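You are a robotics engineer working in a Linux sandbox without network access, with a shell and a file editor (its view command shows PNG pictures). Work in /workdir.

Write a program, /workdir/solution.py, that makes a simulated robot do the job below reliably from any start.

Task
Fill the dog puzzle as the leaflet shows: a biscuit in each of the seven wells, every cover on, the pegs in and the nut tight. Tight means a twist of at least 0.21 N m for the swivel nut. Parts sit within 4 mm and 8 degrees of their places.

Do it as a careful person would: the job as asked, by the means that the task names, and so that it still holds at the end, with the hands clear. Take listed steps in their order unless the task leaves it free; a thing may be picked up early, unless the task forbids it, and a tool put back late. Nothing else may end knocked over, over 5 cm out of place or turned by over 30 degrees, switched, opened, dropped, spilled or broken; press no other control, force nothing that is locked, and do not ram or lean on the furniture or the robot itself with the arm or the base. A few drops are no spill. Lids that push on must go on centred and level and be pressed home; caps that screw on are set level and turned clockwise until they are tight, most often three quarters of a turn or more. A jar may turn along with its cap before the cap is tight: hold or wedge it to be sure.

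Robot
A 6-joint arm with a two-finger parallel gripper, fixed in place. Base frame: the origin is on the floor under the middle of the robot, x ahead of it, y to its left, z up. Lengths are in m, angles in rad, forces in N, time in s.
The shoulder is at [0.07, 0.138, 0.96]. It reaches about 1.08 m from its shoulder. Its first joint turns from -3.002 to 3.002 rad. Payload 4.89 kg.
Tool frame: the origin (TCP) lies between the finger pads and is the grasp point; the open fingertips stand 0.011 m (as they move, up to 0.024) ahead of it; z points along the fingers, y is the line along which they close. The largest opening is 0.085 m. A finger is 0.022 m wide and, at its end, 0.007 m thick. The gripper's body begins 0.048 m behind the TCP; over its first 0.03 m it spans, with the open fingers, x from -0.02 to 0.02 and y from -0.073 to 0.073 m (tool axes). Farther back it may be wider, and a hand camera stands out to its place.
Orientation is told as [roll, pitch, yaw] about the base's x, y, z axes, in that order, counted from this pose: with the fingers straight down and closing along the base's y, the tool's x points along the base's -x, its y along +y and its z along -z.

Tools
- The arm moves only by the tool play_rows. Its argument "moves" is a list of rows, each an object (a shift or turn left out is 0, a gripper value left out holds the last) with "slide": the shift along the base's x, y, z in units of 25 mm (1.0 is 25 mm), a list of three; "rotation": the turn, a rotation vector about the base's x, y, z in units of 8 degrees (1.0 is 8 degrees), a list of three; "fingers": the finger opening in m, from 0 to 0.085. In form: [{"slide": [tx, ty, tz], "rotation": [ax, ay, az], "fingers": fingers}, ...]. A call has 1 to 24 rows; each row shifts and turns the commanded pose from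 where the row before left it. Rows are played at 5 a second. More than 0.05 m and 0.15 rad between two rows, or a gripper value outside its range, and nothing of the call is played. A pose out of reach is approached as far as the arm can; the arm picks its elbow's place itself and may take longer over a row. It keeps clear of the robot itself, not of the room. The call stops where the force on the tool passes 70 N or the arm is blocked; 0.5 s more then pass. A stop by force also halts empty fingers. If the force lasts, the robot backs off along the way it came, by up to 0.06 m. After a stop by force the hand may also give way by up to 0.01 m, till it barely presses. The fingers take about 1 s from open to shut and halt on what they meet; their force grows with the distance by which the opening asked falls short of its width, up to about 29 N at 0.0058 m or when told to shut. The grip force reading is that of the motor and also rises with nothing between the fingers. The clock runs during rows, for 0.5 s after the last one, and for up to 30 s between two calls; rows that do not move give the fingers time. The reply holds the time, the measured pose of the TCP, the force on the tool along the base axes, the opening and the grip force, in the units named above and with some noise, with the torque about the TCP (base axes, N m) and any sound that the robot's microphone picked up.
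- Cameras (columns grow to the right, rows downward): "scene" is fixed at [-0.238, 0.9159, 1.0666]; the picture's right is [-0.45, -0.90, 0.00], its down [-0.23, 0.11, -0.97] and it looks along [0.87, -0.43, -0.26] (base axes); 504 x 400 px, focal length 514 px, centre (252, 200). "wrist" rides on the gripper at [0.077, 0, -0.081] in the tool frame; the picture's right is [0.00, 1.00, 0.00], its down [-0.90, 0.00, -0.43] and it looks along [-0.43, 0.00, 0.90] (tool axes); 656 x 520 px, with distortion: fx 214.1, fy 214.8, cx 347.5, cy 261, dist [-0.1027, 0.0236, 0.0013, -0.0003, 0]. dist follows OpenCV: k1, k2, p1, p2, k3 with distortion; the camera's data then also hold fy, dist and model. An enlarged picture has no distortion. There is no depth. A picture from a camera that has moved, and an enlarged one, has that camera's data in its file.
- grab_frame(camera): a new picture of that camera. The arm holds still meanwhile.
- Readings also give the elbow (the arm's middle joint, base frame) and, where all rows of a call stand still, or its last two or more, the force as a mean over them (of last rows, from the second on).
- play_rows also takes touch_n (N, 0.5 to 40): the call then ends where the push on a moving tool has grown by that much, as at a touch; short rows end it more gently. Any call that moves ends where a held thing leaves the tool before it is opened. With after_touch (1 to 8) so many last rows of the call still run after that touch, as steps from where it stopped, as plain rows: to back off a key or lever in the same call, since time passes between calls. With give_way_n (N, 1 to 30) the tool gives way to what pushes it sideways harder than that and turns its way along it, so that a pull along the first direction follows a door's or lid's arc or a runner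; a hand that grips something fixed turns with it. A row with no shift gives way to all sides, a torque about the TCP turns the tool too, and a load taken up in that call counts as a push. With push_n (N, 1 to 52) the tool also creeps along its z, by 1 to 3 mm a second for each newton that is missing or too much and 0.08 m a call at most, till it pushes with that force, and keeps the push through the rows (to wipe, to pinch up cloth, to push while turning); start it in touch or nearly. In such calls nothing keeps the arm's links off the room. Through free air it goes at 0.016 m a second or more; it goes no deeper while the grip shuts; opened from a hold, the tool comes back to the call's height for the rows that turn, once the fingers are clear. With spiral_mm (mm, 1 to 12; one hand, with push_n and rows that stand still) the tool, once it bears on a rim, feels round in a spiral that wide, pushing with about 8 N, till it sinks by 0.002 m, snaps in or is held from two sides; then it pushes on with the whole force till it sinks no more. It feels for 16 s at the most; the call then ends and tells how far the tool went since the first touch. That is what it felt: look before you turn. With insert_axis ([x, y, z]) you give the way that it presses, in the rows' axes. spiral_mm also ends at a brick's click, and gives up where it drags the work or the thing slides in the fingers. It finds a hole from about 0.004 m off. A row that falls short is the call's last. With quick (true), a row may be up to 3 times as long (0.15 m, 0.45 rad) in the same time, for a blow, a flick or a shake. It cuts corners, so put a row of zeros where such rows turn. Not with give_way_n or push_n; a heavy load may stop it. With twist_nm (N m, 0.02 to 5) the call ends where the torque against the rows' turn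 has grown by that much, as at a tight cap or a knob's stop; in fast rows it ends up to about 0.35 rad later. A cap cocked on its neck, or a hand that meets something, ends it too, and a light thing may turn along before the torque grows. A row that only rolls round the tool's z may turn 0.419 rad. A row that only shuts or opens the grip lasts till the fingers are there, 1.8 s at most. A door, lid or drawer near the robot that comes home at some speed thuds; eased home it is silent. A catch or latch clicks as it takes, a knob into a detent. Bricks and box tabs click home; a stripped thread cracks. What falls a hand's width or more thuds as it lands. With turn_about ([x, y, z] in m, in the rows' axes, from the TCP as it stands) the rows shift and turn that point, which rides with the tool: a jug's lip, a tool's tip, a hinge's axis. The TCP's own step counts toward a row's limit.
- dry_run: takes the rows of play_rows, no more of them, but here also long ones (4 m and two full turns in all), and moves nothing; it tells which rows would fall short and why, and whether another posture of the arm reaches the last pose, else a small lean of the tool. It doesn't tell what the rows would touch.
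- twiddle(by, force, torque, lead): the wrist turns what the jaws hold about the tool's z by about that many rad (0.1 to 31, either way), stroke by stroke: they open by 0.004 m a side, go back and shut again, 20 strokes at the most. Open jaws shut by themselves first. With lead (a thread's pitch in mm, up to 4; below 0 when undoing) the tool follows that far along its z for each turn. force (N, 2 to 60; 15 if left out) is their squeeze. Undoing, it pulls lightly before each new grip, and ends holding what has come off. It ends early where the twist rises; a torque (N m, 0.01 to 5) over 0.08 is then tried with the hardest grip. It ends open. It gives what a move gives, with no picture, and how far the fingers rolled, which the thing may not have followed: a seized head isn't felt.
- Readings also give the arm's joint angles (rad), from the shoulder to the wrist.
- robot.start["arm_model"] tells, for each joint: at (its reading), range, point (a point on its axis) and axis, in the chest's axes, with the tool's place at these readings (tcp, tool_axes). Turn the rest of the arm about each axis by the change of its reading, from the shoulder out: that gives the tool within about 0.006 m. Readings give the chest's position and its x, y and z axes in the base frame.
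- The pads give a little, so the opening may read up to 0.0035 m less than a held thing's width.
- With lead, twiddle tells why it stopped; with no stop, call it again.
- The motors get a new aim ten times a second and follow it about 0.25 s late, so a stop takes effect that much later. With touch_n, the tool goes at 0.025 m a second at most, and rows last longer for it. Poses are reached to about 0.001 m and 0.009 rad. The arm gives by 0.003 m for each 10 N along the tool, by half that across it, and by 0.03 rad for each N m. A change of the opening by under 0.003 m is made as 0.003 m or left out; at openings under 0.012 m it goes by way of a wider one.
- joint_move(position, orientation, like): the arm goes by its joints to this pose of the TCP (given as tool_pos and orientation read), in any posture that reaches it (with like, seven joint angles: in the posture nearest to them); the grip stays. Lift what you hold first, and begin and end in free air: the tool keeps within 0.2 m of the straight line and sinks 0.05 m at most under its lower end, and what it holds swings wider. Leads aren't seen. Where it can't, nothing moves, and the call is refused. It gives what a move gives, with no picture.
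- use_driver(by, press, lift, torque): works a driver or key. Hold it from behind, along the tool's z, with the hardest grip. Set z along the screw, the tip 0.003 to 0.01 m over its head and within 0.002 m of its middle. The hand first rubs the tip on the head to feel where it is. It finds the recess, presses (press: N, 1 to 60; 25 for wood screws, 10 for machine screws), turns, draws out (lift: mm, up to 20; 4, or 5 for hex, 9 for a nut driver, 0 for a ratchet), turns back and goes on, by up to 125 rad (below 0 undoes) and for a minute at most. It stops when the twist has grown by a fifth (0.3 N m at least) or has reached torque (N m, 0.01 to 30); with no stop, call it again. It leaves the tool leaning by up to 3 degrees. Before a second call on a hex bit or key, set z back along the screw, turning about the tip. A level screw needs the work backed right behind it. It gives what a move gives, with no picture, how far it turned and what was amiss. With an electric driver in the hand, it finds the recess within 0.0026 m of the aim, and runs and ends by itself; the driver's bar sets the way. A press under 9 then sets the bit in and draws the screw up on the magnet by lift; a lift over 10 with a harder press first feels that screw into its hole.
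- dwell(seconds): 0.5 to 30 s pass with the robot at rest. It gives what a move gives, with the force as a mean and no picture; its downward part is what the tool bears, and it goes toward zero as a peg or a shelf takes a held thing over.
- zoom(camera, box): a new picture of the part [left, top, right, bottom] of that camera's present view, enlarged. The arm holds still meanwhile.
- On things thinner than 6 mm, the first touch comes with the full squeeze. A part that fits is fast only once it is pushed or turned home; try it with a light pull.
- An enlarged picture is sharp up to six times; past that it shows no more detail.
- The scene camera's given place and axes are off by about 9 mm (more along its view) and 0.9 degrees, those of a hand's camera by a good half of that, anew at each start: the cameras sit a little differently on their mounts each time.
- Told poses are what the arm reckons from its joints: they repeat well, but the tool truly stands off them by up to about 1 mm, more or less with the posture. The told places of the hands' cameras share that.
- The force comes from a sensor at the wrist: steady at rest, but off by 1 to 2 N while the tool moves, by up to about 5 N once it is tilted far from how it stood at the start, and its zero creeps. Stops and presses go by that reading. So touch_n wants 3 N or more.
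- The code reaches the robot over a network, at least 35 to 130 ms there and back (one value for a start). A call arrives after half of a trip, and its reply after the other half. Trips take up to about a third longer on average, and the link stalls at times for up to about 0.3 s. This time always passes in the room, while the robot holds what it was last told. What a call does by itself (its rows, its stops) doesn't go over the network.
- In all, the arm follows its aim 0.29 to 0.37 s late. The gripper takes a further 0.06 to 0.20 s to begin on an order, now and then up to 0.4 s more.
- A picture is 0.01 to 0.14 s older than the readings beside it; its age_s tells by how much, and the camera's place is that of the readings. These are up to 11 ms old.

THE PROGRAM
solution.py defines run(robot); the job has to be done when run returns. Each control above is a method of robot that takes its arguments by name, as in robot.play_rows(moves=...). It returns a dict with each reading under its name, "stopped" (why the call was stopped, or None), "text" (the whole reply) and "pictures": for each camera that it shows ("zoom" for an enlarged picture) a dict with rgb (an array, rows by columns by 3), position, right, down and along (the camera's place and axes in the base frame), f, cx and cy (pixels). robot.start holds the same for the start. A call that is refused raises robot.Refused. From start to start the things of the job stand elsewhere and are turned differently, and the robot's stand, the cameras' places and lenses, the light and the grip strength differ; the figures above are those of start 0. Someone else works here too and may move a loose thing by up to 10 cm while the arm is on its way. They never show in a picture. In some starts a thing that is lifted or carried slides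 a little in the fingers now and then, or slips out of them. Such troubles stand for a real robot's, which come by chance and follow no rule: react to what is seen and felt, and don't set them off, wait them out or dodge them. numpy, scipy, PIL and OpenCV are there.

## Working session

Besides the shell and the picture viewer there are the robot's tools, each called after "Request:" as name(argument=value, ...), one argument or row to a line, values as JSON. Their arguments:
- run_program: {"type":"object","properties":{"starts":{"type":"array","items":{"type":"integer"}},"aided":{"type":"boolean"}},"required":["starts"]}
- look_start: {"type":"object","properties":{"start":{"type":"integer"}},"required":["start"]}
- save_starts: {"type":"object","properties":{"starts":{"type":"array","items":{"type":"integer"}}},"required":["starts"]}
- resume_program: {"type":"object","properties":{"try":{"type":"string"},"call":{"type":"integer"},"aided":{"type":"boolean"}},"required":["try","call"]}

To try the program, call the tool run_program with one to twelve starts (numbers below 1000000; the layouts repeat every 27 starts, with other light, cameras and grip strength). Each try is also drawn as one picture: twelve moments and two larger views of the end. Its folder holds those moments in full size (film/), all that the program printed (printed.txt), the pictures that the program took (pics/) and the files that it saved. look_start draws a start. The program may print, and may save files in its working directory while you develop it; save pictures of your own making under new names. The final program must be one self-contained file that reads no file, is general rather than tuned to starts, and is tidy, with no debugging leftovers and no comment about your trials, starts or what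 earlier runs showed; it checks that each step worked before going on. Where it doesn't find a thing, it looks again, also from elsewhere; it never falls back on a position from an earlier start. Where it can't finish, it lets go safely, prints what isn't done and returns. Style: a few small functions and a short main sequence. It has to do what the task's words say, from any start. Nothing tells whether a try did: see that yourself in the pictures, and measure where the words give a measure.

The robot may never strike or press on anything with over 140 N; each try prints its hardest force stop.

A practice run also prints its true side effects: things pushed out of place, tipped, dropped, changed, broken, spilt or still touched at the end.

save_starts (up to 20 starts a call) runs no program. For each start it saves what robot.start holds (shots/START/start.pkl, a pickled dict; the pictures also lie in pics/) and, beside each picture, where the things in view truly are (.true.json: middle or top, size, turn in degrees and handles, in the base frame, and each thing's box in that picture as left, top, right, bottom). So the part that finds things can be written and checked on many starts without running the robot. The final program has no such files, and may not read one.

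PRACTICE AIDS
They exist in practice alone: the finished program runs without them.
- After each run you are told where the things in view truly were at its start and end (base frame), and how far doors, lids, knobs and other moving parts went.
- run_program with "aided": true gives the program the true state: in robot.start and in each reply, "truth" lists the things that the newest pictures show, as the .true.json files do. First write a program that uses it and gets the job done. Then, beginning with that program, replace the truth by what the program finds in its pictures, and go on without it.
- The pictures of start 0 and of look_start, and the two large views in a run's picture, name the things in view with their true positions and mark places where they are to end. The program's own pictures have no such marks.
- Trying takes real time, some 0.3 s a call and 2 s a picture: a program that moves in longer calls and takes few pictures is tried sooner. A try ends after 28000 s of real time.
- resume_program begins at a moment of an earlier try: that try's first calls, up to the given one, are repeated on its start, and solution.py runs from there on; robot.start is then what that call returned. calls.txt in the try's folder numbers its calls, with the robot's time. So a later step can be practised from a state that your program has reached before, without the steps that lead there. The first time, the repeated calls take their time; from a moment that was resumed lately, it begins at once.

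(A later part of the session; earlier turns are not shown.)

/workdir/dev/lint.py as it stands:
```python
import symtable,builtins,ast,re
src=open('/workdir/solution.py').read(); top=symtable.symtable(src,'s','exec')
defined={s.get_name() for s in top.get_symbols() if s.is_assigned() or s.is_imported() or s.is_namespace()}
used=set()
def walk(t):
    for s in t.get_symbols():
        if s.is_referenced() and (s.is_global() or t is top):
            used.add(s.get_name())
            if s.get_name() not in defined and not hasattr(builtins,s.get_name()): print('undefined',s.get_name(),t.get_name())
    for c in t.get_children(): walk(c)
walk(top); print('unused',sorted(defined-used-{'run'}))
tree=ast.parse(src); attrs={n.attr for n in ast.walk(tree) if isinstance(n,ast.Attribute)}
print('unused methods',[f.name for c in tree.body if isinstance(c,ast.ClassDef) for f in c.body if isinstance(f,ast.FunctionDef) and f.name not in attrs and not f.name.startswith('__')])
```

```bash
cd /workdir && sed -n 860,1260p solution.py
```

```text
            if 0.3 < size < 2.8 and np.linalg.norm(middle - self.board[:3, 3]) < 0.75:
                frame, score = best(lay_over(view, kind, patch, turn, z) for turn in attitudes(kind, [0]))
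                if kind.period:
                    frame, score = best(lay_over(view, kind, patch, pose(yaw=yaw_of(frame) + turn * DEG), z)
                                        for turn in (-6, -3, 0, 3, 6))
                if fallen and score < 0.8:
                    frame, score = best([(frame, score)] + [lay_over(view, kind, patch, turn, z) for turn in
                                                            attitudes(kind, [90, 123], 30 * DEG)])
                known = [part for part in self.of_kind(kind) if part.score > 0.7
                         and overlap(view, kind, part.frame, patch)[0] > max(score - 0.04, 0.5)]
                if known:
                    yield known[0]
                elif score > (0.6 if kind is NUT else 0.35 if fallen else 0.65 if aloft else 0.5):
                    yield Part(kind, frame, score if crisp(view, kind, patch) else score - 0.35)

    def update(self, view):
        """Brings the list of loose parts up to date with a picture."""
        def same(one, other):
            return np.linalg.norm((one.middle - other.middle)[:2]) < max(1.5 * one.kind.radius, 20 * MM)

        for kind in KINDS:
            masks, explained, found = painted(view, kind), self.explained(view, kind), []
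            for part in sorted((part for mask in masks for part in self.spot(view, kind, filled(mask & ~explained))),
                               key=lambda part: -part.score):
                if not any(same(part, other) for other in found):
                    found.append(part)
            for part in self.of_kind(kind):
                in_sight = view.sample(view.hidden, view.project(part.middle[None]), 1)[0] < 0.5
                shown = (masks[0] & ~explained)[view.cover(*part.body) & ~view.hidden]
                if any(same(part, new) for new in found) or (in_sight and shown.sum() < 0.25 * len(shown)):
                    self.loose.remove(part)
            self.loose += found


# ---------------------------------------------------------------- choosing grips and ways

OPEN_BY = 14 * MM       # how much wider than a part the fingers come down on it
LET_GO_BY = 6 * MM      # the same when they let go, or have little room
CARRY = 76 * MM         # height over the table that clears all but the leaflet
TURNS = np.arange(-180, 180, 15) * DEG


@dataclass
class Grip:
    cost: float
    frame: np.ndarray       # of the hand, in the part's frame
    width: float


@dataclass
class Plan:
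    hand: np.ndarray        # where the part is taken
    opening: float
    width: float
    target: np.ndarray      # the part's pose when it is let go
    direct: bool = False    # whether that is in its slot


def clearance(hand, opening, points):
    """How far the gripper keeps from the points; room underneath it counts four times."""
    local = carry(inverse(hand), points[np.abs(points[:, :2] - hand[:2, 3]).max(1) < 0.19 + 0.15 * tilt_of(hand)])
    boxes = gripper_boxes(opening)
    gaps = np.maximum(boxes[:, 0, None] - local, 0)
    gaps[..., :2] += np.maximum(local[:, :2] - boxes[:, 1, None, :2], 0)
    return np.sqrt((gaps ** 2 @ [1, 1, 16]).min(initial=1))


def lowest(hand, opening):
    """The height of the gripper's lowest corner."""
    boxes = gripper_boxes(opening)
    return (np.minimum(boxes[:, 0] * hand[2, :3], boxes[:, 1] * hand[2, :3]).sum(1)).min() + hand[2, 3]


class Judge:
    """Tells what speaks against a pose of the hand: 0 is perfect, and infinite will not do."""

    def __init__(self, arm, scene, without=None):
        self.arm, self.table, self.points = arm, scene.table, scene.obstacles(without)
        self.known = {}

    def __call__(self, hand, opening):
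        key = (np.round(hand, 4) + 0.0).tobytes(), opening
            self.known[key] = self.weigh(hand, opening)

    def weigh(self, hand, opening):
        arm = self.arm
        if tilt_of(hand) > 57 * DEG or lowest(hand, opening) < self.table + 1.5 * MM:
            return np.inf
        if not (arm.reaches(hand) and arm.reaches(raised(hand, CARRY), 4 * MM)):
            return np.inf
        room = min(clearance(raised(hand, z), opening, self.points) for z in np.arange(0, 0.05 * tilt_of(hand) + MM, 0.012))
        if room < 1.5 * MM or arm.forearm_end(hand)[2] < self.table + 0.125:
            return np.inf
        return (max(40 * MM / room - 4, 0) + max(0.06 / arm.slack(hand) - 2, 0)
                + 0.8 * abs(arm.roll(hand)) + 3 * tilt_of(hand))


def standing_grips(kind, leans, lifts=(0,)):
    """Grips from above, with the hand leaning by some degrees and higher than usual by some mm."""
    turns, asides = ((0, np.pi), (0, 8, -8, 20, -20)) if kind is BONE else (TURNS, (0, 5, -5))
    for lean, lift, turn, aside in product(leans, lifts, turns, asides):
        pivot = kind.tips + (lift + 5 + max(11 * abs(np.sin(lean * DEG)) - 1.5, 0)) * MM
        frame = pose(z=pivot, yaw=turn) @ pose(aside * MM, pitch=lean * DEG) @ pose(z=fingertips(kind.width) - 5 * MM)
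        if kind.tips + lift * MM < kind.height - 3.5 * MM:
            yield Grip(0.4 * abs(lean) + 2 * lift + 10 * abs(aside / asides[1]), frame, kind.width)


def fallen_grips(heights, width, slants, turns=(180, 0), asides=(0,), lifts=(0, 2, 4, 6)):
    """Grips on a fallen part, whose x axis points down, at some mm up its axis and some degrees off it.

    A turn of 180 degrees has the camera on top once the part is upright.
    """
    for height, slant, turn, aside, lift in product(heights, slants, turns, asides, lifts):
        frame = pose(-lift * MM, 0, height * MM, pitch=-slant * DEG) @ pose(yaw=turn * DEG)
        cost = 0.5 * lift + 0.3 * abs(height - 28) + abs(width - 18) / 2 + 15 * (turn == 0 and slant < 60)
        yield Grip(cost, frame @ pose(aside * MM, z=fingertips(width * MM) - 5 * MM), width * MM)


def turns_of(kind):
    """The turns about its axis after which a part looks the same."""
    return [pose(yaw=turn) for turn in (np.arange(0, 2 * np.pi - DEG, kind.period) if kind.period else TURNS)]


def plan(judge, part, grips, targets):
    """The best way to take a part to one of the (cost, pose) targets, or None."""
    least, choice = 80.0, None
    for grip in sorted(grips, key=lambda grip: grip.cost):
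        if grip.cost >= least:
            break
        hand = part.frame @ grip.frame
        take_cost, opening = min((grip.cost + more + judge(hand, grip.width + spare), grip.width + spare)
                                 for more, spare in ((0, OPEN_BY), (6, LET_GO_BY)))
        for target_cost, target in targets:
            if take_cost + target_cost < least:
                cost = take_cost + target_cost + judge(target @ grip.frame, grip.width + LET_GO_BY)
                if cost < least:
                    least, choice = cost, Plan(hand, opening, grip.width, target)
    return choice


def slot_targets(scene, slot):
    """The poses in which a part may be let go at its slot; a biscuit may fall a little farther."""
    heights = (0, 2, 4, 6) if slot.kind is BISCUIT else (0,)
    return [(height * 0.7, scene.board @ raised(slot.entry, height * MM) @ turn)
            for height in heights for turn in turns_of(slot.kind)]


def free_spots(judge, scene, radius):
    """Yields free points of the table, which is known to reach from the board to the leaflet and the parts' old places."""
    known = np.vstack([carry(scene.board, BOARD.solids[0]), carry(scene.leaflet, LEAFLET)] + scene.vacated)
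    hull = cv2.convexHull(known[:, :2].astype(np.float32))
    spots = [(x, y) for x, y in product(*(np.arange(line.min(), line.max(), 0.025) for line in known.T[:2]))
             if cv2.pointPolygonTest(hull, (x, y), False) >= 0]
    for spot in spots + [point[:2] for point in scene.vacated]:
        spot = np.r_[spot, scene.table]
        room = np.linalg.norm(judge.points[:, :2] - spot[:2], axis=1).min()
        if room > radius + 8 * MM and not scene.on_tray(spot, radius + 0.05):
            yield spot, max(0.07 - room, 0) * 100


def rest_targets(judge, scene, kind):
    """Upright poses on the table from which a part is easy to take anew."""
    def ease(spot):
        return judge(pose(*(spot + 0.04 * UP), judge.arm.bearing(spot)), kind.width + OPEN_BY)

    spots = sorted(((cost + ease(spot), spot) for spot, cost in free_spots(judge, scene, kind.radius)), key=itemgetter(0))
    return [(cost, pose(*spot, turn)) for cost, spot in spots[:3] for turn in TURNS]


def lying_targets(judge, scene):
    """Poses on the table for a fallen peg, across the arm's reach, from which it is easy to right."""
    grip, targets = next(fallen_grips([35], 18, [50], [180], lifts=[4])), []
    for (spot, cost), turn in product(free_spots(judge, scene, 0.03), (90, -90)):
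        target = pose(*(spot + 9 * MM * UP), judge.arm.bearing(spot) + turn * DEG, 90 * DEG) @ pose(z=-25 * MM)
        targets.append((cost + judge(target @ grip.frame, grip.width + OPEN_BY), target))
    return sorted(targets, key=itemgetter(0))[:12]


def righting_plan(judge, scene, part):
    """A plan that takes a squat part by its rim or knob and stands it up far enough to fall on its foot."""
    kind, spin = part.kind, inverse(unspun(part.frame)) @ part.frame
    rim = carry(spin, max(kind.solids, key=lambda solid: np.ptp(solid[:, 1]))) / MM
    grips = list(fallen_grips([rim[:, 2].mean()], np.ptp(rim[:, 1]), range(35, 126, 10)))
    if len(kind.solids) > 1:
        grips += fallen_grips([kind.height / MM - 8], kind.width / MM, range(60, 91, 10), lifts=(0, 2))
    targets = [(cost + 0.3 * tilt, kind.resting(target @ pose(pitch=tilt * DEG) @ spin, scene.table))
               for cost, target in rest_targets(judge, scene, kind)[::2] for tilt in (0, 20, 36, 51)]
    return plan(judge, part, [replace(grip, frame=inverse(spin) @ grip.frame) for grip in grips], targets)


def peg_plan(judge, scene, part):
    """A plan that stands a fallen peg on the table, or else lays it where that can be done."""
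    slants = range(60, 141, 10)
    any_way = chain(fallen_grips((12, 20, 28, 36, 40), 18, slants), fallen_grips([5], 12, slants),
                    fallen_grips([22], 44, [90], (90, -90), (0, 5, -5)))
    return (plan(judge, part, fallen_grips((30, 35), 18, range(10, 56, 5)), rest_targets(judge, scene, PEG))
            or plan(judge, part, any_way, lying_targets(judge, scene)))


def choose_plan(arm, scene, part, slot):
    """A plan that takes a part to its slot, or else to a better place to grip it; None if there is neither."""
    judge, kind, fallen = Judge(arm, scene, part), part.kind, tilt_of(part.frame) > 25 * DEG
    if fallen and kind is PEG:
        return peg_plan(judge, scene, part)
    grips = standing_grips(kind, [0, -4, 4, -8, 8, -12, 12, -17, 17, -22])
    choice = plan(judge, part, [grip for grip in grips if kind is not NUT or not grip.cost], slot_targets(scene, slot))
    if choice:
        return replace(choice, direct=True)
    choice = plan(judge, part, standing_grips(kind, range(-36, 37, 6), (0, 3, 6)), rest_targets(judge, scene, kind))
    return righting_plan(judge, scene, part) if fallen and not choice else choice


def way(arm, scene, goal, z):
    """Poses that lead up to the level z, past the leaflet and on to the goal."""
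    def inward(hand, distance):
        toward = arm.base[:2] - hand[:2, 3]
        return pose(*(toward * distance / np.linalg.norm(toward))) @ hand

    start, end = (raised(hand, max(z - hand[2, 3], 0)) for hand in (arm.hand, goal))
    points = scene.leaflet_points()
    options = []
    for detour in (0, 0.05, 0.1, 0.2):
        stops = [start] + ([inward(start, detour), inward(end, detour)] if detour else []) + [end]
        poses = [hand for a, b in zip(stops, stops[1:]) for hand in arm.path(a, b, 0.02)]
        room = min(clearance(hand, 0.05, points) for hand in poses)
        options.append((stops, (min(arm.slack(hand) for hand in poses) > 2 * MM, min(room, 15 * MM) - detour / 100)))
    return best(options)[0] + [goal]


# ---------------------------------------------------------------- looking round

def locate_board(arm):
    """Finds the board and calibrates the hand camera on it."""
    z = TABLE_GUESS + BOARD_THICKNESS
    picture = arm.robot.start["pictures"]["scene"]
    hints = [slab[:3, 3] for slab in wooden_slabs(View(picture, white_balance(picture["rgb"])), z)[:2]]
    hints += [carry(pose(*arm.base[:2], z, bearing * DEG), [0.65, 0, 0]) for bearing in (0, 40, -40, 80, -80)]
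    for hint in hints:
        arm.move(arm.viewpoint(hint, 0.38, slant=8 * DEG), fingers=0.085)
        arm.balance(hint)
        first = arm.look(hint, 0.24)
        board = find_board(first, z)
        if board is None:
            continue
        views = [first]
        for turn, slant, aside in ((0, 42, 0), (-75, 32, 0), (0, 8, 0.11), (0, 8, -0.11), (75, 32, 0)):
            arm.move(arm.viewpoint(board[:3, 3], 0.27, turn * DEG, slant * DEG) @ pose(y=aside))
            views.append(arm.look(board[:3, 3], 0.19))
        fix, board, share = calibrate(views, board)
        if share > 0.5:
            arm.fix = fix
            return board
    raise Failure("the board was not found")


def sweep(arm, board, bearings, slant=26 * DEG):
    """Yields pictures of the table, near and far, at bearings counted from the board's."""
    middle = np.arctan2(*(board[:2, 3] - arm.base[:2])[::-1])
    for bearing in bearings:
        line = pose(*arm.base[:2], board[2, 3] - BOARD_THICKNESS, middle + bearing * DEG)
        hand = arm.viewpoint(carry(line, [0.74, 0, 0]), 0.48, slant=slant, ahead=11 * DEG)
        arm.move(raised(arm.hand, max(hand[2, 3] - arm.hand[2, 3] - 0.1, 0)), hand, fingers=0.02)
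        yield arm.look(carry(line, [0.62, 0, 0]), 0.24)
        yield arm.look(carry(line, [0.84, 0, 0]), 0.28)


def survey(arm):
    board = locate_board(arm)
    views = list(sweep(arm, board, (32, 0, -32)))
    leaflet = find_leaflet(views, board, arm.base)
    if leaflet is None:
        leaflet = find_leaflet(list(sweep(arm, board, (-18, 0, 18), slant=14 * DEG)), board, arm.base)
    if leaflet is None:
        raise Failure("the leaflet was not found")
    scene = Scene(board, leaflet)
    for view in views:
        scene.update(view)
    scene.tray = [part.middle for part in scene.of_kind(BISCUIT)]
    return scene


# ---------------------------------------------------------------- handling parts

class Handler:
    """Takes parts, carries them and sets them down, and keeps the scene up to date."""

    def __init__(self, arm, scene):
        self.arm, self.scene = arm, scene
        self.held = None        # the part in the hand, with its pose in the hand frame
        self.width = 0.0        # at which it is gripped

    # ---- moving

    def hover(self, hand):
        """The pose above `hand` at which the gripper and its load clear everything."""
        foot = lowest(hand, 0.03)
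        if self.held:
            foot = min(foot, self.held.kind.levels(hand @ self.held.frame).min())
        return raised(hand, self.scene.table + CARRY - foot)

    def travel(self, goal, fingers=None):
        z = max(self.hover(hand)[2, 3] for hand in (self.arm.hand, goal))
        stopped = self.arm.move(*way(self.arm, self.scene, goal, z), fingers=fingers)
        self.check_hold(stopped)
        if stopped:
            raise Setback(f"the arm was stopped ({stopped})")

    def settle(self, goal, within):
        """Goes to a pose and works off the joints' dead band."""
        for _ in range(5):
            self.check_hold(self.arm.move(goal))
            if apart(self.arm.hand, goal) < within:
                break

    def descend(self, z):
        """Goes straight down to the level z, or until the hand feels something; tells whether it got there."""
        self.check_hold(self.arm.move(raised(self.arm.hand, z - self.arm.hand[2, 3]), touch_n=4, stride=0.004))
        return self.arm.hand[2, 3] < z + 1.5 * MM

    def note_bump(self, opening):
        """Remembers that something is in the fingers' way here."""
        corners = block((-8, 8), np.array([-1, 1]) * (opening / 2 / MM + 4), [-fingertips(opening) / MM])
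        self.scene.bumps.append(carry(self.arm.hand, corners))

    def come_down(self, hand, opening):
        """Brings the empty hand to a pose from above."""
        self.travel(self.hover(hand), opening)
        self.settle(self.hover(hand), 0.8 * MM)
        if not any(self.descend(hand[2, 3]) for _ in range(2)):
            self.note_bump(opening)
            raise Setback("the fingers met something on their way down")

    def press(self, force):
        """Pushes down until the hand sinks no more."""
        for _ in range(4):
            before = self.arm.hand[2, 3]
            self.check_hold(self.arm.press(force))
            if self.arm.force[2] > 0.6 * force and before - self.arm.hand[2, 3] < 1 * MM:
                break

    def set_tips(self, point, shift, without=None, slope=0.0):
        """Brings the shut fingertips to a point, turned so that they have room for a shift from there.

        With a slope they point forward along the shift by that much.
        """
        judge, options = Judge(self.arm, self.scene, without), []
        heading = pose(*point, np.arctan2(shift[1], shift[0]), -slope)
        for quarter, lean in product(range(4), [0] if slope else (0, -8, 8, -16, 16, -24, 24)):
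            hand = heading @ pose(yaw=quarter * np.pi / 2, pitch=lean * DEG) @ pose(z=fingertips(0))
            hand = raised(hand, point[2] - lowest(hand, 0))
            options.append((hand, -max(judge(pose(*(share * shift)) @ hand, 0) for share in (0, 0.5, 1))))
        hand, merit = best(options)
        if not np.isfinite(merit):
            raise Setback("there is no room for the fingers")
        self.come_down(hand, 0)

    def push(self, start, end, force):
        """Moves the shut fingertips from one point to another, or until they feel a force."""
        self.set_tips(start, end - start)
        self.arm.shift(end - start, touch_n=force, stride=0.004)
        self.arm.shift(3 * MM * (start - end) / np.linalg.norm(start - end))
        self.arm.move(self.hover(self.arm.hand))

    def drag(self, part):
        """Draws a part away from what hems it in, with the shut fingertips on its top."""
        levels, points = part.kind.levels(part.frame), self.scene.obstacles(part)
        walls = points[points[:, 2] > levels.min() + 3 * MM, :2]
        shift = max((carry(pose(yaw=turn), [25 * MM, 0, 0]) for turn in TURNS),
                    key=lambda shift: np.linalg.norm(walls - (part.middle + shift)[:2], axis=1).min())
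        self.set_tips(np.r_[part.middle[:2], levels.max() + 3 * MM], shift, part)
        self.descend(self.arm.hand[2, 3] - 6 * MM)
        self.stroke(shift)

    def stroke(self, shift):
        """Shifts the fingertips while they bear lightly on something, and lifts them."""
        self.arm.shift(shift, push_n=3, insert_axis=[0, 0, -1], stride=0.003)
        self.arm.move(self.hover(self.arm.hand))

    # ---- holding

    def holding(self):
        return -3.5 * MM < self.arm.opening - self.width < 1.3 * MM and self.arm.squeeze > 1.5

    def check_hold(self, stopped):
        if self.held and stopped:
            self.arm.play([{}])
        if self.held and not self.holding():
            kind, self.held = self.held.kind, None
            raise Astray(f"the {kind.name} slipped out of the fingers", self.arm.hand[:3, 3].copy())

    def release(self):
        self.held = None
        self.arm.grip(self.width + LET_GO_BY)
        self.arm.move(self.hover(self.arm.hand))

    # ---- finding

    def go_above(self, point, distance, turn=0.0, slant=10 * DEG):
        hand = self.arm.viewpoint(point, distance, turn, slant)
```

```bash
cd /workdir && sed -n 1260,1660p solution.py
```

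```text
        hand = self.arm.viewpoint(point, distance, turn, slant)
        self.travel(raised(hand, max(self.hover(hand)[2, 3] - hand[2, 3], 0)), None if self.held else 0.06)

    def view_from_above(self, point, distance, span, turn=0.0, slant=10 * DEG):
        self.go_above(point, distance, turn, slant)
        return self.arm.look(point, span)

    def search(self, kind, point):
        """Looks for a part that has fallen near a point, and if need be all over the table."""
        scene = self.scene
        scene.stray = kind
        views = chain((self.view_from_above(np.r_[point[:2], scene.table], 0.3, 0.17, turn * DEG) for turn in (0, 60, -60)),
                      sweep(self.arm, scene.board, (0, -32, 32, -55, 55)))
        for view in views:
            scene.update(view)
            if not scene.lacks(kind):
                break

    def choose(self, kind):
        """The part of a kind to take next: a sure one, on the board or near it."""
        def merit(part):
            return scene.credit(part) - 0.3 * apart(part.frame, scene.board) + 0.2 * scene.on_board(part.middle)

        scene = self.scene
        if not scene.sure(kind):
            self.search(kind, max(scene.of_kind(kind), key=merit).middle if scene.of_kind(kind) else scene.board[:3, 3])
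        if not scene.of_kind(kind):
            raise Setback(f"no {kind.name} was found")
        return max(scene.of_kind(kind), key=merit)

    def inspect(self, part):
        """Looks for a part from where the hand is and measures it; tells whether it stands as usual."""
        scene, kind = self.scene, part.kind
        for span in (kind.radius + 0.07, 0.2):
            view = self.arm.look(part.middle, span)
            scene.update(view)
            near = [other for other in scene.of_kind(kind) if apart(other.frame, part.frame) < span]
            if near:
                break
        else:
            scene.doubted.append(part.middle)
            raise Setback(f"the {kind.name} is not where it was")
        part = min(near, key=lambda other: apart(other.frame, part.frame) - 0.1 * other.score)
        views = [view.behind(other.body for other in scene.loose if other is not part and other.score > 0.8)]
        turns = (0, np.pi) if kind is BONE else (0,)
        frame, share = best(measure(views, kind, part.frame @ pose(yaw=turn)) for turn in turns)
        part.frame = frame
        return part, share > 0.72 and tilt_of(frame) < DEG and (kind is not BISCUIT or scene.on_tray(part.middle, 0.012))

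    def examine(self, part):
        """Measures a part that may lie any way, from three sides."""
        scene, kind = self.scene, part.kind
        views, patches = [], []
        for turn in np.array([0, 65, -65]) * DEG:
            view = self.view_from_above(part.middle, 0.21, kind.radius + 0.045, turn, 25 * DEG)
            explained = scene.explained(view, kind)
            options = [(patch, overlap(view, kind, part.frame, patch)[0]) for mask in painted(view, kind)
                       for patch in blobs(filled(mask & ~explained), 100)]
            if options and best(options)[1] > 0.1:
                views.append(view)
                patches.append(best(options)[0])
        frame, share = find_pose(views, kind, patches) if len(views) > 1 else (None, 0)
        if share < 0.45 or frame[2, 3] < scene.table - 0.01:
            scene.doubted.append(part.middle)
            raise Setback(f"what looked like a {kind.name} does not have its shape")
        part.frame, part.score = frame if kind.period else unspun(frame), 1.0

    # ---- taking

    def approach(self, part, slot):
        """Goes over a part and measures it there, following it if it has been moved."""
        for _ in range(3):
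            choice = tilt_of(part.frame) < DEG and choose_plan(self.arm, self.scene, part, slot)
            hand = choice.hand if choice else self.arm.viewpoint(part.middle, 0.2, slant=20 * DEG)
            self.travel(self.hover(hand), part.kind.width + OPEN_BY)
            expected = part.frame
            part, usual = self.inspect(part)
            if not usual:
                self.examine(part)
            if not usual or apart(part.frame, expected) < 15 * MM:
                break
        return part

    def take(self, slot):
        """Picks up a part for a slot and tells the plan for it."""
        arm, scene, kind = self.arm, self.scene, slot.kind
        part = self.approach(self.choose(kind), slot)
        choice = choose_plan(arm, scene, part, slot)
        if not choice:
            scene.doubted.append(part.middle)
            scene.bumps.clear()
            self.drag(part)
            raise Astray(f"the {kind.name} could not be gripped where it lay", part.middle)
        self.come_down(choice.hand, choice.opening)
        self.width = choice.width
        arm.grip(kind.shut)
        if not self.holding():
            if arm.opening > self.width:
                self.note_bump(choice.opening)
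            arm.grip(choice.opening)
            raise Setback(f"the fingers did not close on the {kind.name}")
        scene.loose.remove(part)
        if kind is not BISCUIT:
            scene.vacated.append(np.r_[part.frame[:2, 3], scene.table])
        self.held = Part(kind, inverse(arm.hand) @ part.frame)
        self.held.frame[1, 3] = (inverse(choice.hand) @ part.frame)[1, 3]
        return choice

    # ---- putting

    def hand_for(self, aim):
        return self.scene.board @ aim @ inverse(self.held.frame)

    def gap(self, aim):
        """How far the held part is above `aim`."""
        return self.arm.hand[2, 3] - self.hand_for(aim)[2, 3]

    def sight_part(self):
        """Measures how the part sits in the hand, where it may have slid down or tipped."""
        arm, kind = self.arm, self.held.kind
        views = [arm.look(carry(arm.hand, self.held.middle), kind.radius + 0.024)]
        expected = arm.hand @ self.held.frame
        frame, share = best(measure(views, kind, expected, STANDING, (reach, 1.5, 1, 0.8)) for reach in (1.8, 4))
        for doubt in (SLID, FREE):
            other, more = best(measure(views, kind, raised(expected, -drop * MM), doubt, (2.5, 1.5, 1, 0.8))
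                               for drop in (0, 3.5, 7))
            if more > share + 0.12:
                frame, share = other, more
        if share > 0.4:
            self.held.frame = inverse(arm.hand) @ frame

    def sight_board(self, point, least=0.6):
        """Measures the board from where the hand is; tells whether enough of its edges are where they were."""
        arm, scene = self.arm, self.scene
        load = [(arm.hand @ self.held.frame, self.held.kind.solids)] if self.held else []
        view = arm.look(point, 0.15).behind([part.body for part in scene.covers()] + load)
        board, share = fit([view], BOARD, scene.board, STANDING * [1, 1, 1, 1, 1, 0.2], (6, 3, 1.5, 0.8))
        if share > least:
            scene.board = level(board)
        return share > least

    def overlook_board(self):
        """Finds the board, which may have been moved, in a picture from above, and tells that picture."""
        scene = self.scene
        view = self.view_from_above(scene.board[:3, 3], 0.33, 0.24)
        slabs = wooden_slabs(view, scene.board[2, 3])[:1]
        starts = [scene.board] + [slab @ pose(yaw=turn) for slab in slabs for turn in (0, np.pi)]
        board, share = best(fit([view], BOARD, start, STANDING * [8, 8, 1, 1, 1, 1], (20, 12, 6, 3, 2)) for start in starts)
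        if share > 0.45:
            scene.board = level(board)
        return view

    def line_up(self, aim):
        """Brings the held part over `aim` and measures both."""
        for least in (0.62, 0.45, 0.3):
            self.travel(self.hover(self.hand_for(aim)))
            self.sight_part()
            if self.sight_board((self.scene.board @ aim)[:3, 3], least):
                return
            self.overlook_board()
        raise Setback("the board cannot be made out")

    def put_down(self, target):
        """Sets the held part on a free place."""
        kind, aim = self.held.kind, inverse(self.scene.board) @ target
        self.travel(self.hover(self.hand_for(aim)))
        self.sight_part()
        self.settle(self.hover(self.hand_for(aim)), 2 * MM)
        self.descend(self.hand_for(aim)[2, 3] - 2 * MM)
        self.release()
        self.scene.stray = kind
        self.scene.loose.append(Part(kind, target))

    def put_aside(self):
        """Gets rid of the held part without letting it fall."""
        judge, grip = Judge(self.arm, self.scene), inverse(self.held.frame)
        targets = rest_targets(judge, self.scene, self.held.kind)
        targets += lying_targets(judge, self.scene) if self.held.kind is PEG else []
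        options = [(target, -cost - judge(target @ grip, self.width + LET_GO_BY)) for cost, target in targets]
        here = self.arm.hand @ self.held.frame
        self.put_down(best(options + [(self.held.kind.resting(here, self.scene.table), -1000)])[0])

    def seat(self, aim, rim):
        """Lowers the held part to `aim` by sight and then by feel; `rim` is where it could catch."""
        arm, kind = self.arm, self.held.kind
        depth = max(rim - aim[2, 3], 0)
        for _ in range(3):
            self.line_up(aim)
            self.settle(raised(self.hand_for(aim), depth + 5 * MM), (1.2 if kind is BISCUIT else 0.4) * MM)
            self.descend(self.hand_for(aim)[2, 3] - (0 if kind is BISCUIT else 3 * MM))
            if kind is not BISCUIT:
                self.press(6)
                if self.gap(aim) > max(depth - 4 * MM, 2.5 * MM) and kind is not SLIDER:
                    self.check_hold(arm.press(9, spiral_mm=3))
                if kind not in (NUT, SLIDER) and self.gap(aim) < depth - 3 * MM:
                    self.press(14)
            if self.gap(aim) < 3 * MM:
                return
        raise Setback(f"the {kind.name} does not go in")


# ---------------------------------------------------------------- the job

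def shows(view, board, slot):
    """Whether a picture shows a slot's part in its place."""
    place = board @ slot.place
    if slot.kind is BISCUIT:
        view, mouth = view.behind([(board, FITTINGS)]), raised(place, -slot.place[2, 3])
        inner, near, far = (view.cover(mouth, [ring(radius, 0)]) for radius in (15, 24, 34))
        redness = view.log @ np.float32(BISCUIT.contrast) + 0.1 * view.log.mean(2)
        top = view.cover(place, [ring(7, BISCUIT.height / MM)])
        floor, wood = (redness[mask & ~view.hidden] for mask in (inner & top, far & ~near))
        return min(len(floor), len(wood)) > 40 and np.median(floor) - np.median(wood) > 0.09
    view = view.behind([(board, FITTINGS[2:4])] if slot.kind is SLIDER else [])
    frame, share = measure([view], slot.kind, place)
    coloured = painted(view, slot.kind)[0][view.cover(frame, slot.kind.solids) & ~view.hidden]
    return (share > 0.55 and coloured.sum() > 0.4 * len(coloured)
            and apart(frame, place) < 2.5 * MM and abs(yaw_of(inverse(place) @ frame)) < 5 * DEG)


def in_place(handler, slot):
    """Looks whether a slot is filled: from where the hand is, and if in doubt from other sides."""
    arm, scene, span = handler.arm, handler.scene, slot.kind.radius + 0.03
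    for turn in (None, 0, 70):
        if turn == 70:
            handler.overlook_board()
        if turn is not None:
            handler.go_above((scene.board @ slot.place)[:3, 3], 0.19, turn * DEG)
            handler.sight_board((scene.board @ slot.place)[:3, 3])
        view = arm.look((scene.board @ slot.place)[:3, 3], span)
        if shows(view, scene.board, slot):
            return True
    return False


def under_way(handler, slot):
    """Looks whether a slider or the nut is anywhere between where it is set down and its place."""
    middle = (handler.scene.board @ (slot.entry + slot.place) / 2)[:3, 3]
    view = handler.view_from_above(middle, 0.19, slot.kind.radius + 0.05)
    steps = np.linspace(slot.place, slot.entry, int(np.linalg.norm(slot.entry - slot.place) / (3 * MM)) + 2)
    return any(shows(view, handler.scene.board, replace(slot, place=step)) for step in steps)


def topple(handler, mouth):
    """Tips a biscuit that stands in a well along the x axis of its mouth, from above and from behind."""
    arm, shift = handler.arm, 10 * MM * mouth[:3, 0]
    with suppress(Setback):
        handler.set_tips(carry(mouth, 13 * MM * UP), shift, slope=30 * DEG)
        handler.descend(arm.hand[2, 3] - 14 * MM)
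        handler.stroke(shift)
    with suppress(Setback):
        handler.push(carry(mouth, [-26 * MM, 0, 1.5 * MM]), carry(mouth, [9 * MM, 0, 1.5 * MM]), 3.5)
    handler.scene.bumps.clear()


def feel_well(handler, slot):
    """Feels whether a biscuit has fallen into a well, and lays it flat if it stands on its edge."""
    arm, scene = handler.arm, handler.scene
    for turn in np.arange(25) * 135 * DEG:
        top = carry(scene.board @ slot.place, BISCUIT.height * UP)
        handler.set_tips(top + 17 * MM * UP, scene.board[:3, 0] * MM)
        flat = arm.hand[2, 3] + top[2] - lowest(arm.hand, 0)
        empty = any(handler.descend(flat - 4 * MM) for _ in range(2))
        height = arm.hand[2, 3] - flat
        if height < 2.5 * MM:
            arm.move(handler.hover(arm.hand))
            return not empty
        mouth = scene.board @ pose(*slot.place[:2, 3], 0, turn)
        if height < 9 * MM:
            handler.stroke(9 * MM * mouth[:3, 0])
        else:
            topple(handler, mouth)
        handler.overlook_board()
    raise Failure("a biscuit is stuck on its edge in a well")


def close_slider(handler, slot, force):
    """Pushes a slider by its knob from the end of its track up to the stop."""
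    entry, home = ((handler.scene.board @ frame)[:3, 3] + SLIDER.tips * UP for frame in (slot.entry, slot.place))
    inward = (home - entry) / np.linalg.norm(home - entry)
    handler.push(entry - 28 * MM * inward, home - 18 * MM * inward, force)


def tighten(handler, slot):
    """Screws the nut down until it bears the twist without turning."""
    def hand_at(foot):
        height = max(foot, slot.place[2, 3]) + NUT.tips + fingertips(NUT.width)
        return pose(*carry(scene.board, [*slot.place[:2, 3], height]), yaw_of(arm.hand))

    arm, scene, foot = handler.arm, handler.scene, slot.entry[2, 3]
    if not handler.held:
        foot = (foot + slot.place[2, 3]) / 2
        handler.come_down(hand_at(foot), NUT.width + OPEN_BY)
    handler.held = None
    arm.grip(NUT.width + 2 * LET_GO_BY)
    for _ in range(6):
        handler.settle(hand_at(foot), 0.5 * MM)
        reply = arm.note(arm.robot.twiddle(by=31, force=20, torque=TWIST, lead=PITCH / MM))
        foot -= reply["fingers rolled"] / (2 * np.pi) * PITCH
        if "twist" in (reply["stopped"] or "") and abs(reply["fingers rolled"]) < 0.5:
            arm.move(handler.hover(arm.hand))
            return
    raise Setback("the nut does not get tight")


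def finish(handler, slot, force=3.5):
    """Gets a part home from where it was set down, and checks that it is in its place."""
    if slot.kind is NUT:
        tighten(handler, slot)
    elif handler.held:
        handler.release()
    if slot.kind is SLIDER:
        close_slider(handler, slot, force)
    if not in_place(handler, slot):
        raise Astray(f"the {slot.kind.name} is not in its place", (handler.scene.board @ slot.place)[:3, 3])
    handler.scene.done.append(slot)


def try_slot(handler, slot):
    """One try at getting a part into a slot; it may only get as far as a better place to grip it."""
    choice = handler.take(slot)
    if choice.direct:
        handler.seat(inverse(handler.scene.board) @ choice.target, slot.rim)
        finish(handler, slot)
    else:
        handler.put_down(choice.target)


def recover(handler, slot, trouble):
    """Frees the hand and accounts for the parts that are missing; one may have got into its place."""
    scene, kind = handler.scene, slot.kind
    if handler.held:
        handler.put_aside()
    handler.arm.move(handler.hover(handler.arm.hand))
    view = handler.overlook_board()
    point = trouble.point if isinstance(trouble, Astray) else (scene.board @ slot.place)[:3, 3]
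    if kind in (SLIDER, NUT):
        if under_way(handler, slot):
            return finish(handler, slot, force=6)
    elif kind is not BISCUIT:
        scene.done += [other for other in scene.waiting(kind) if shows(view, scene.board, other) and in_place(handler, other)]
    if isinstance(trouble, Astray) or scene.lacks(kind):
        handler.search(kind, point)
    for well in sorted(scene.waiting(BISCUIT), key=lambda well: apart(scene.board @ well.place, pose(*point))):
        if scene.lacks(BISCUIT) and feel_well(handler, well):
            scene.done.append(well)


def fill(handler, slot):
    """Tries until a slot is filled, recovering from setbacks."""
    scene, trouble = handler.scene, None
    for _ in range(14):
        try:
            if trouble:
                recover(handler, slot, trouble)
            trouble = None
            if slot not in scene.done:
                try_slot(handler, slot)
        except Setback as setback:
            print(f"{slot.name}: {setback}")
            trouble = setback
        if slot in scene.done:
            scene.forget_strays()
            return
    raise Failure(f"{slot.name} could not be put in")


def work(handler):
    """Fills the slots in their order, then checks that no peg or lid has come out again."""
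    scene = handler.scene
    for _ in range(3):
        for slot in in_order(scene):
            fill(handler, slot)
        handler.overlook_board()
        for slot in SLOTS:
            if (slot.kind is PEG or slot.kind in LID_WELLS) and slot in scene.done and not in_place(handler, slot):
                scene.done.remove(slot)
                handler.search(slot.kind, (scene.board @ slot.place)[:3, 3])
        if not in_order(scene):
            return


def in_order(scene):
    """The empty slots in the leaflet's order; the wells farthest from the biscuits come first."""
    tray = np.median([part.middle for part in scene.of_kind(BISCUIT)] or [scene.board[:3, 3]], axis=0)
    wells = sorted(scene.waiting(BISCUIT), key=lambda slot: -apart(scene.board @ slot.place, pose(*tray)))
    return wells + [slot for slot in SLOTS if slot.kind is not BISCUIT and slot not in scene.done]


def withdraw(handler):
    """Sets down what the hand may still hold and lifts it clear."""
    with suppress(Setback, handler.arm.robot.Refused):
        if handler.held:
            handler.put_aside()
    with suppress(Setback, handler.arm.robot.Refused):
        handler.arm.move(handler.hover(handler.arm.hand))
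        handler.go_above(handler.scene.board[:3, 3], 0.3)


def run(robot):
    arm, handler = Arm(robot), None
```

```bash
cd /workdir && sed -n 1625,1660p solution.py; cat > build.sh <<'EOF'
#!/bin/bash
# ./build.sh [extra dev tail ...]   |   ./build.sh final
cd /workdir
if [ "$1" = final ]; then
cat src/[0-9]_*.py | grep -v '#dev$' | python3 -c "
import re,sys
t=sys.stdin.read()
t=re.sub(r'\n+(# -{20,} )', r'\n\n\n\1', t)
t=re.sub(r'\n{4,}', '\n\n\n', t)
sys.stdout.write(t.rstrip('\n')+'\n')" > solution.py
else cat src/[0-9]_*.py dev/hooks.py "$@" > solution.py; fi
python3 -c "import ast;ast.parse(open('solution.py').read())"; python3 dev/lint.py
EOF
./build.sh final; grep -n "say(\|#dev\|open(\|imwrite\|truth\|pickle" solution.py; grep -n "print(" solution.py; awk '{ if (length($0)>120) c++ } END {print c " lines over 120"}' solution.py; diff <(cat final_v1.py) solution.py | head -120
```

```text
def work(handler):
    """Fills the slots in their order, then checks that no peg or lid has come out again."""
    scene = handler.scene
    for _ in range(3):
        for slot in in_order(scene):
            fill(handler, slot)
        handler.overlook_board()
        for slot in SLOTS:
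            if (slot.kind is PEG or slot.kind in LID_WELLS) and slot in scene.done and not in_place(handler, slot):
                scene.done.remove(slot)
                handler.search(slot.kind, (scene.board @ slot.place)[:3, 3])
        if not in_order(scene):
            return


def in_order(scene):
    """The empty slots in the leaflet's order; the wells farthest from the biscuits come first."""
    tray = np.median([part.middle for part in scene.of_kind(BISCUIT)] or [scene.board[:3, 3]], axis=0)
    wells = sorted(scene.waiting(BISCUIT), key=lambda slot: -apart(scene.board @ slot.place, pose(*tray)))
    return wells + [slot for slot in SLOTS if slot.kind is not BISCUIT and slot not in scene.done]


def withdraw(handler):
    """Sets down what the hand may still hold and lifts it clear."""
    with suppress(Setback, handler.arm.robot.Refused):
        if handler.held:
            handler.put_aside()
    with suppress(Setback, handler.arm.robot.Refused):
        handler.arm.move(handler.hover(handler.arm.hand))
        handler.go_above(handler.scene.board[:3, 3], 0.3)


def run(robot):
    arm, handler = Arm(robot), None
unused ['_']
unused methods []
1620:            print(f"{slot.name}: {setback}")
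1666:        print(f"Stopped: {trouble}")
1670:    print(f"Not done: {', '.join(left)}." if left else "The puzzle is filled and closed.")
8 lines over 120
268a269
> 
619a621
> 
750d751
< 
1202,1203c1203,1207
<     def set_tips(self, point, shift, without=None):
<         """Brings the shut fingertips to a point, turned so that they have room for a shift from there."""
---
>     def set_tips(self, point, shift, without=None, slope=0.0):
>         """Brings the shut fingertips to a point, turned so that they have room for a shift from there.
> 
>         With a slope they point forward along the shift by that much.
>         """
1205,1206c1209,1211
<         for quarter, lean in product(range(4), (0, -8, 8, -16, 16, -24, 24)):
<             hand = pose(*point, np.arctan2(shift[1], shift[0]) + quarter * np.pi / 2, lean * DEG) @ pose(z=fingertips(0))
---
>         heading = pose(*point, np.arctan2(shift[1], shift[0]), -slope)
>         for quarter, lean in product(range(4), [0] if slope else (0, -8, 8, -16, 16, -24, 24)):
>             hand = heading @ pose(yaw=quarter * np.pi / 2, pitch=lean * DEG) @ pose(z=fingertips(0))
1498a1504,1515
> def topple(handler, mouth):
>     """Tips a biscuit that stands in a well along the x axis of its mouth, from above and from behind."""
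>     arm, shift = handler.arm, 10 * MM * mouth[:3, 0]
>     with suppress(Setback):
>         handler.set_tips(carry(mouth, 13 * MM * UP), shift, slope=30 * DEG)
>         handler.descend(arm.hand[2, 3] - 14 * MM)
>         handler.stroke(shift)
>     with suppress(Setback):
>         handler.push(carry(mouth, [-26 * MM, 0, 1.5 * MM]), carry(mouth, [9 * MM, 0, 1.5 * MM]), 3.5)
>     handler.scene.bumps.clear()
> 
> 
1502c1519
<     for turn in np.array([0, 90, 180, 270, 45, 225]) * DEG:
---
>     for turn in np.arange(25) * 135 * DEG:
1507c1524,1525
<         if arm.hand[2, 3] < flat + 2.5 * MM:
---
>         height = arm.hand[2, 3] - flat
>         if height < 2.5 * MM:
1510c1528,1532
<         handler.stroke(scene.board[:3, :3] @ carry(pose(yaw=turn), [9 * MM, 0, 0]))
---
>         mouth = scene.board @ pose(*slot.place[:2, 3], 0, turn)
>         if height < 9 * MM:
>             handler.stroke(9 * MM * mouth[:3, 0])
>         else:
>             topple(handler, mouth)
1512c1534
<     return False
---
>     raise Failure("a biscuit is stuck on its edge in a well")
```

```bash
cd /workdir && sed -n 1655,1672p solution.py; cp solution.py final_v2.py
```

```text
    with suppress(Setback, handler.arm.robot.Refused):
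        handler.arm.move(handler.hover(handler.arm.hand))
        handler.go_above(handler.scene.board[:3, 3], 0.3)


def run(robot):
    arm, handler = Arm(robot), None
    try:
        handler = Handler(arm, survey(arm))
        work(handler)
    except (Failure, Setback, robot.Refused) as trouble:
        print(f"Stopped: {trouble}")
    if handler:
        withdraw(handler)
    left = [slot.name for slot in (in_order(handler.scene) if handler else SLOTS)]
    print(f"Not done: {', '.join(left)}." if left else "The puzzle is filled and closed.")
```

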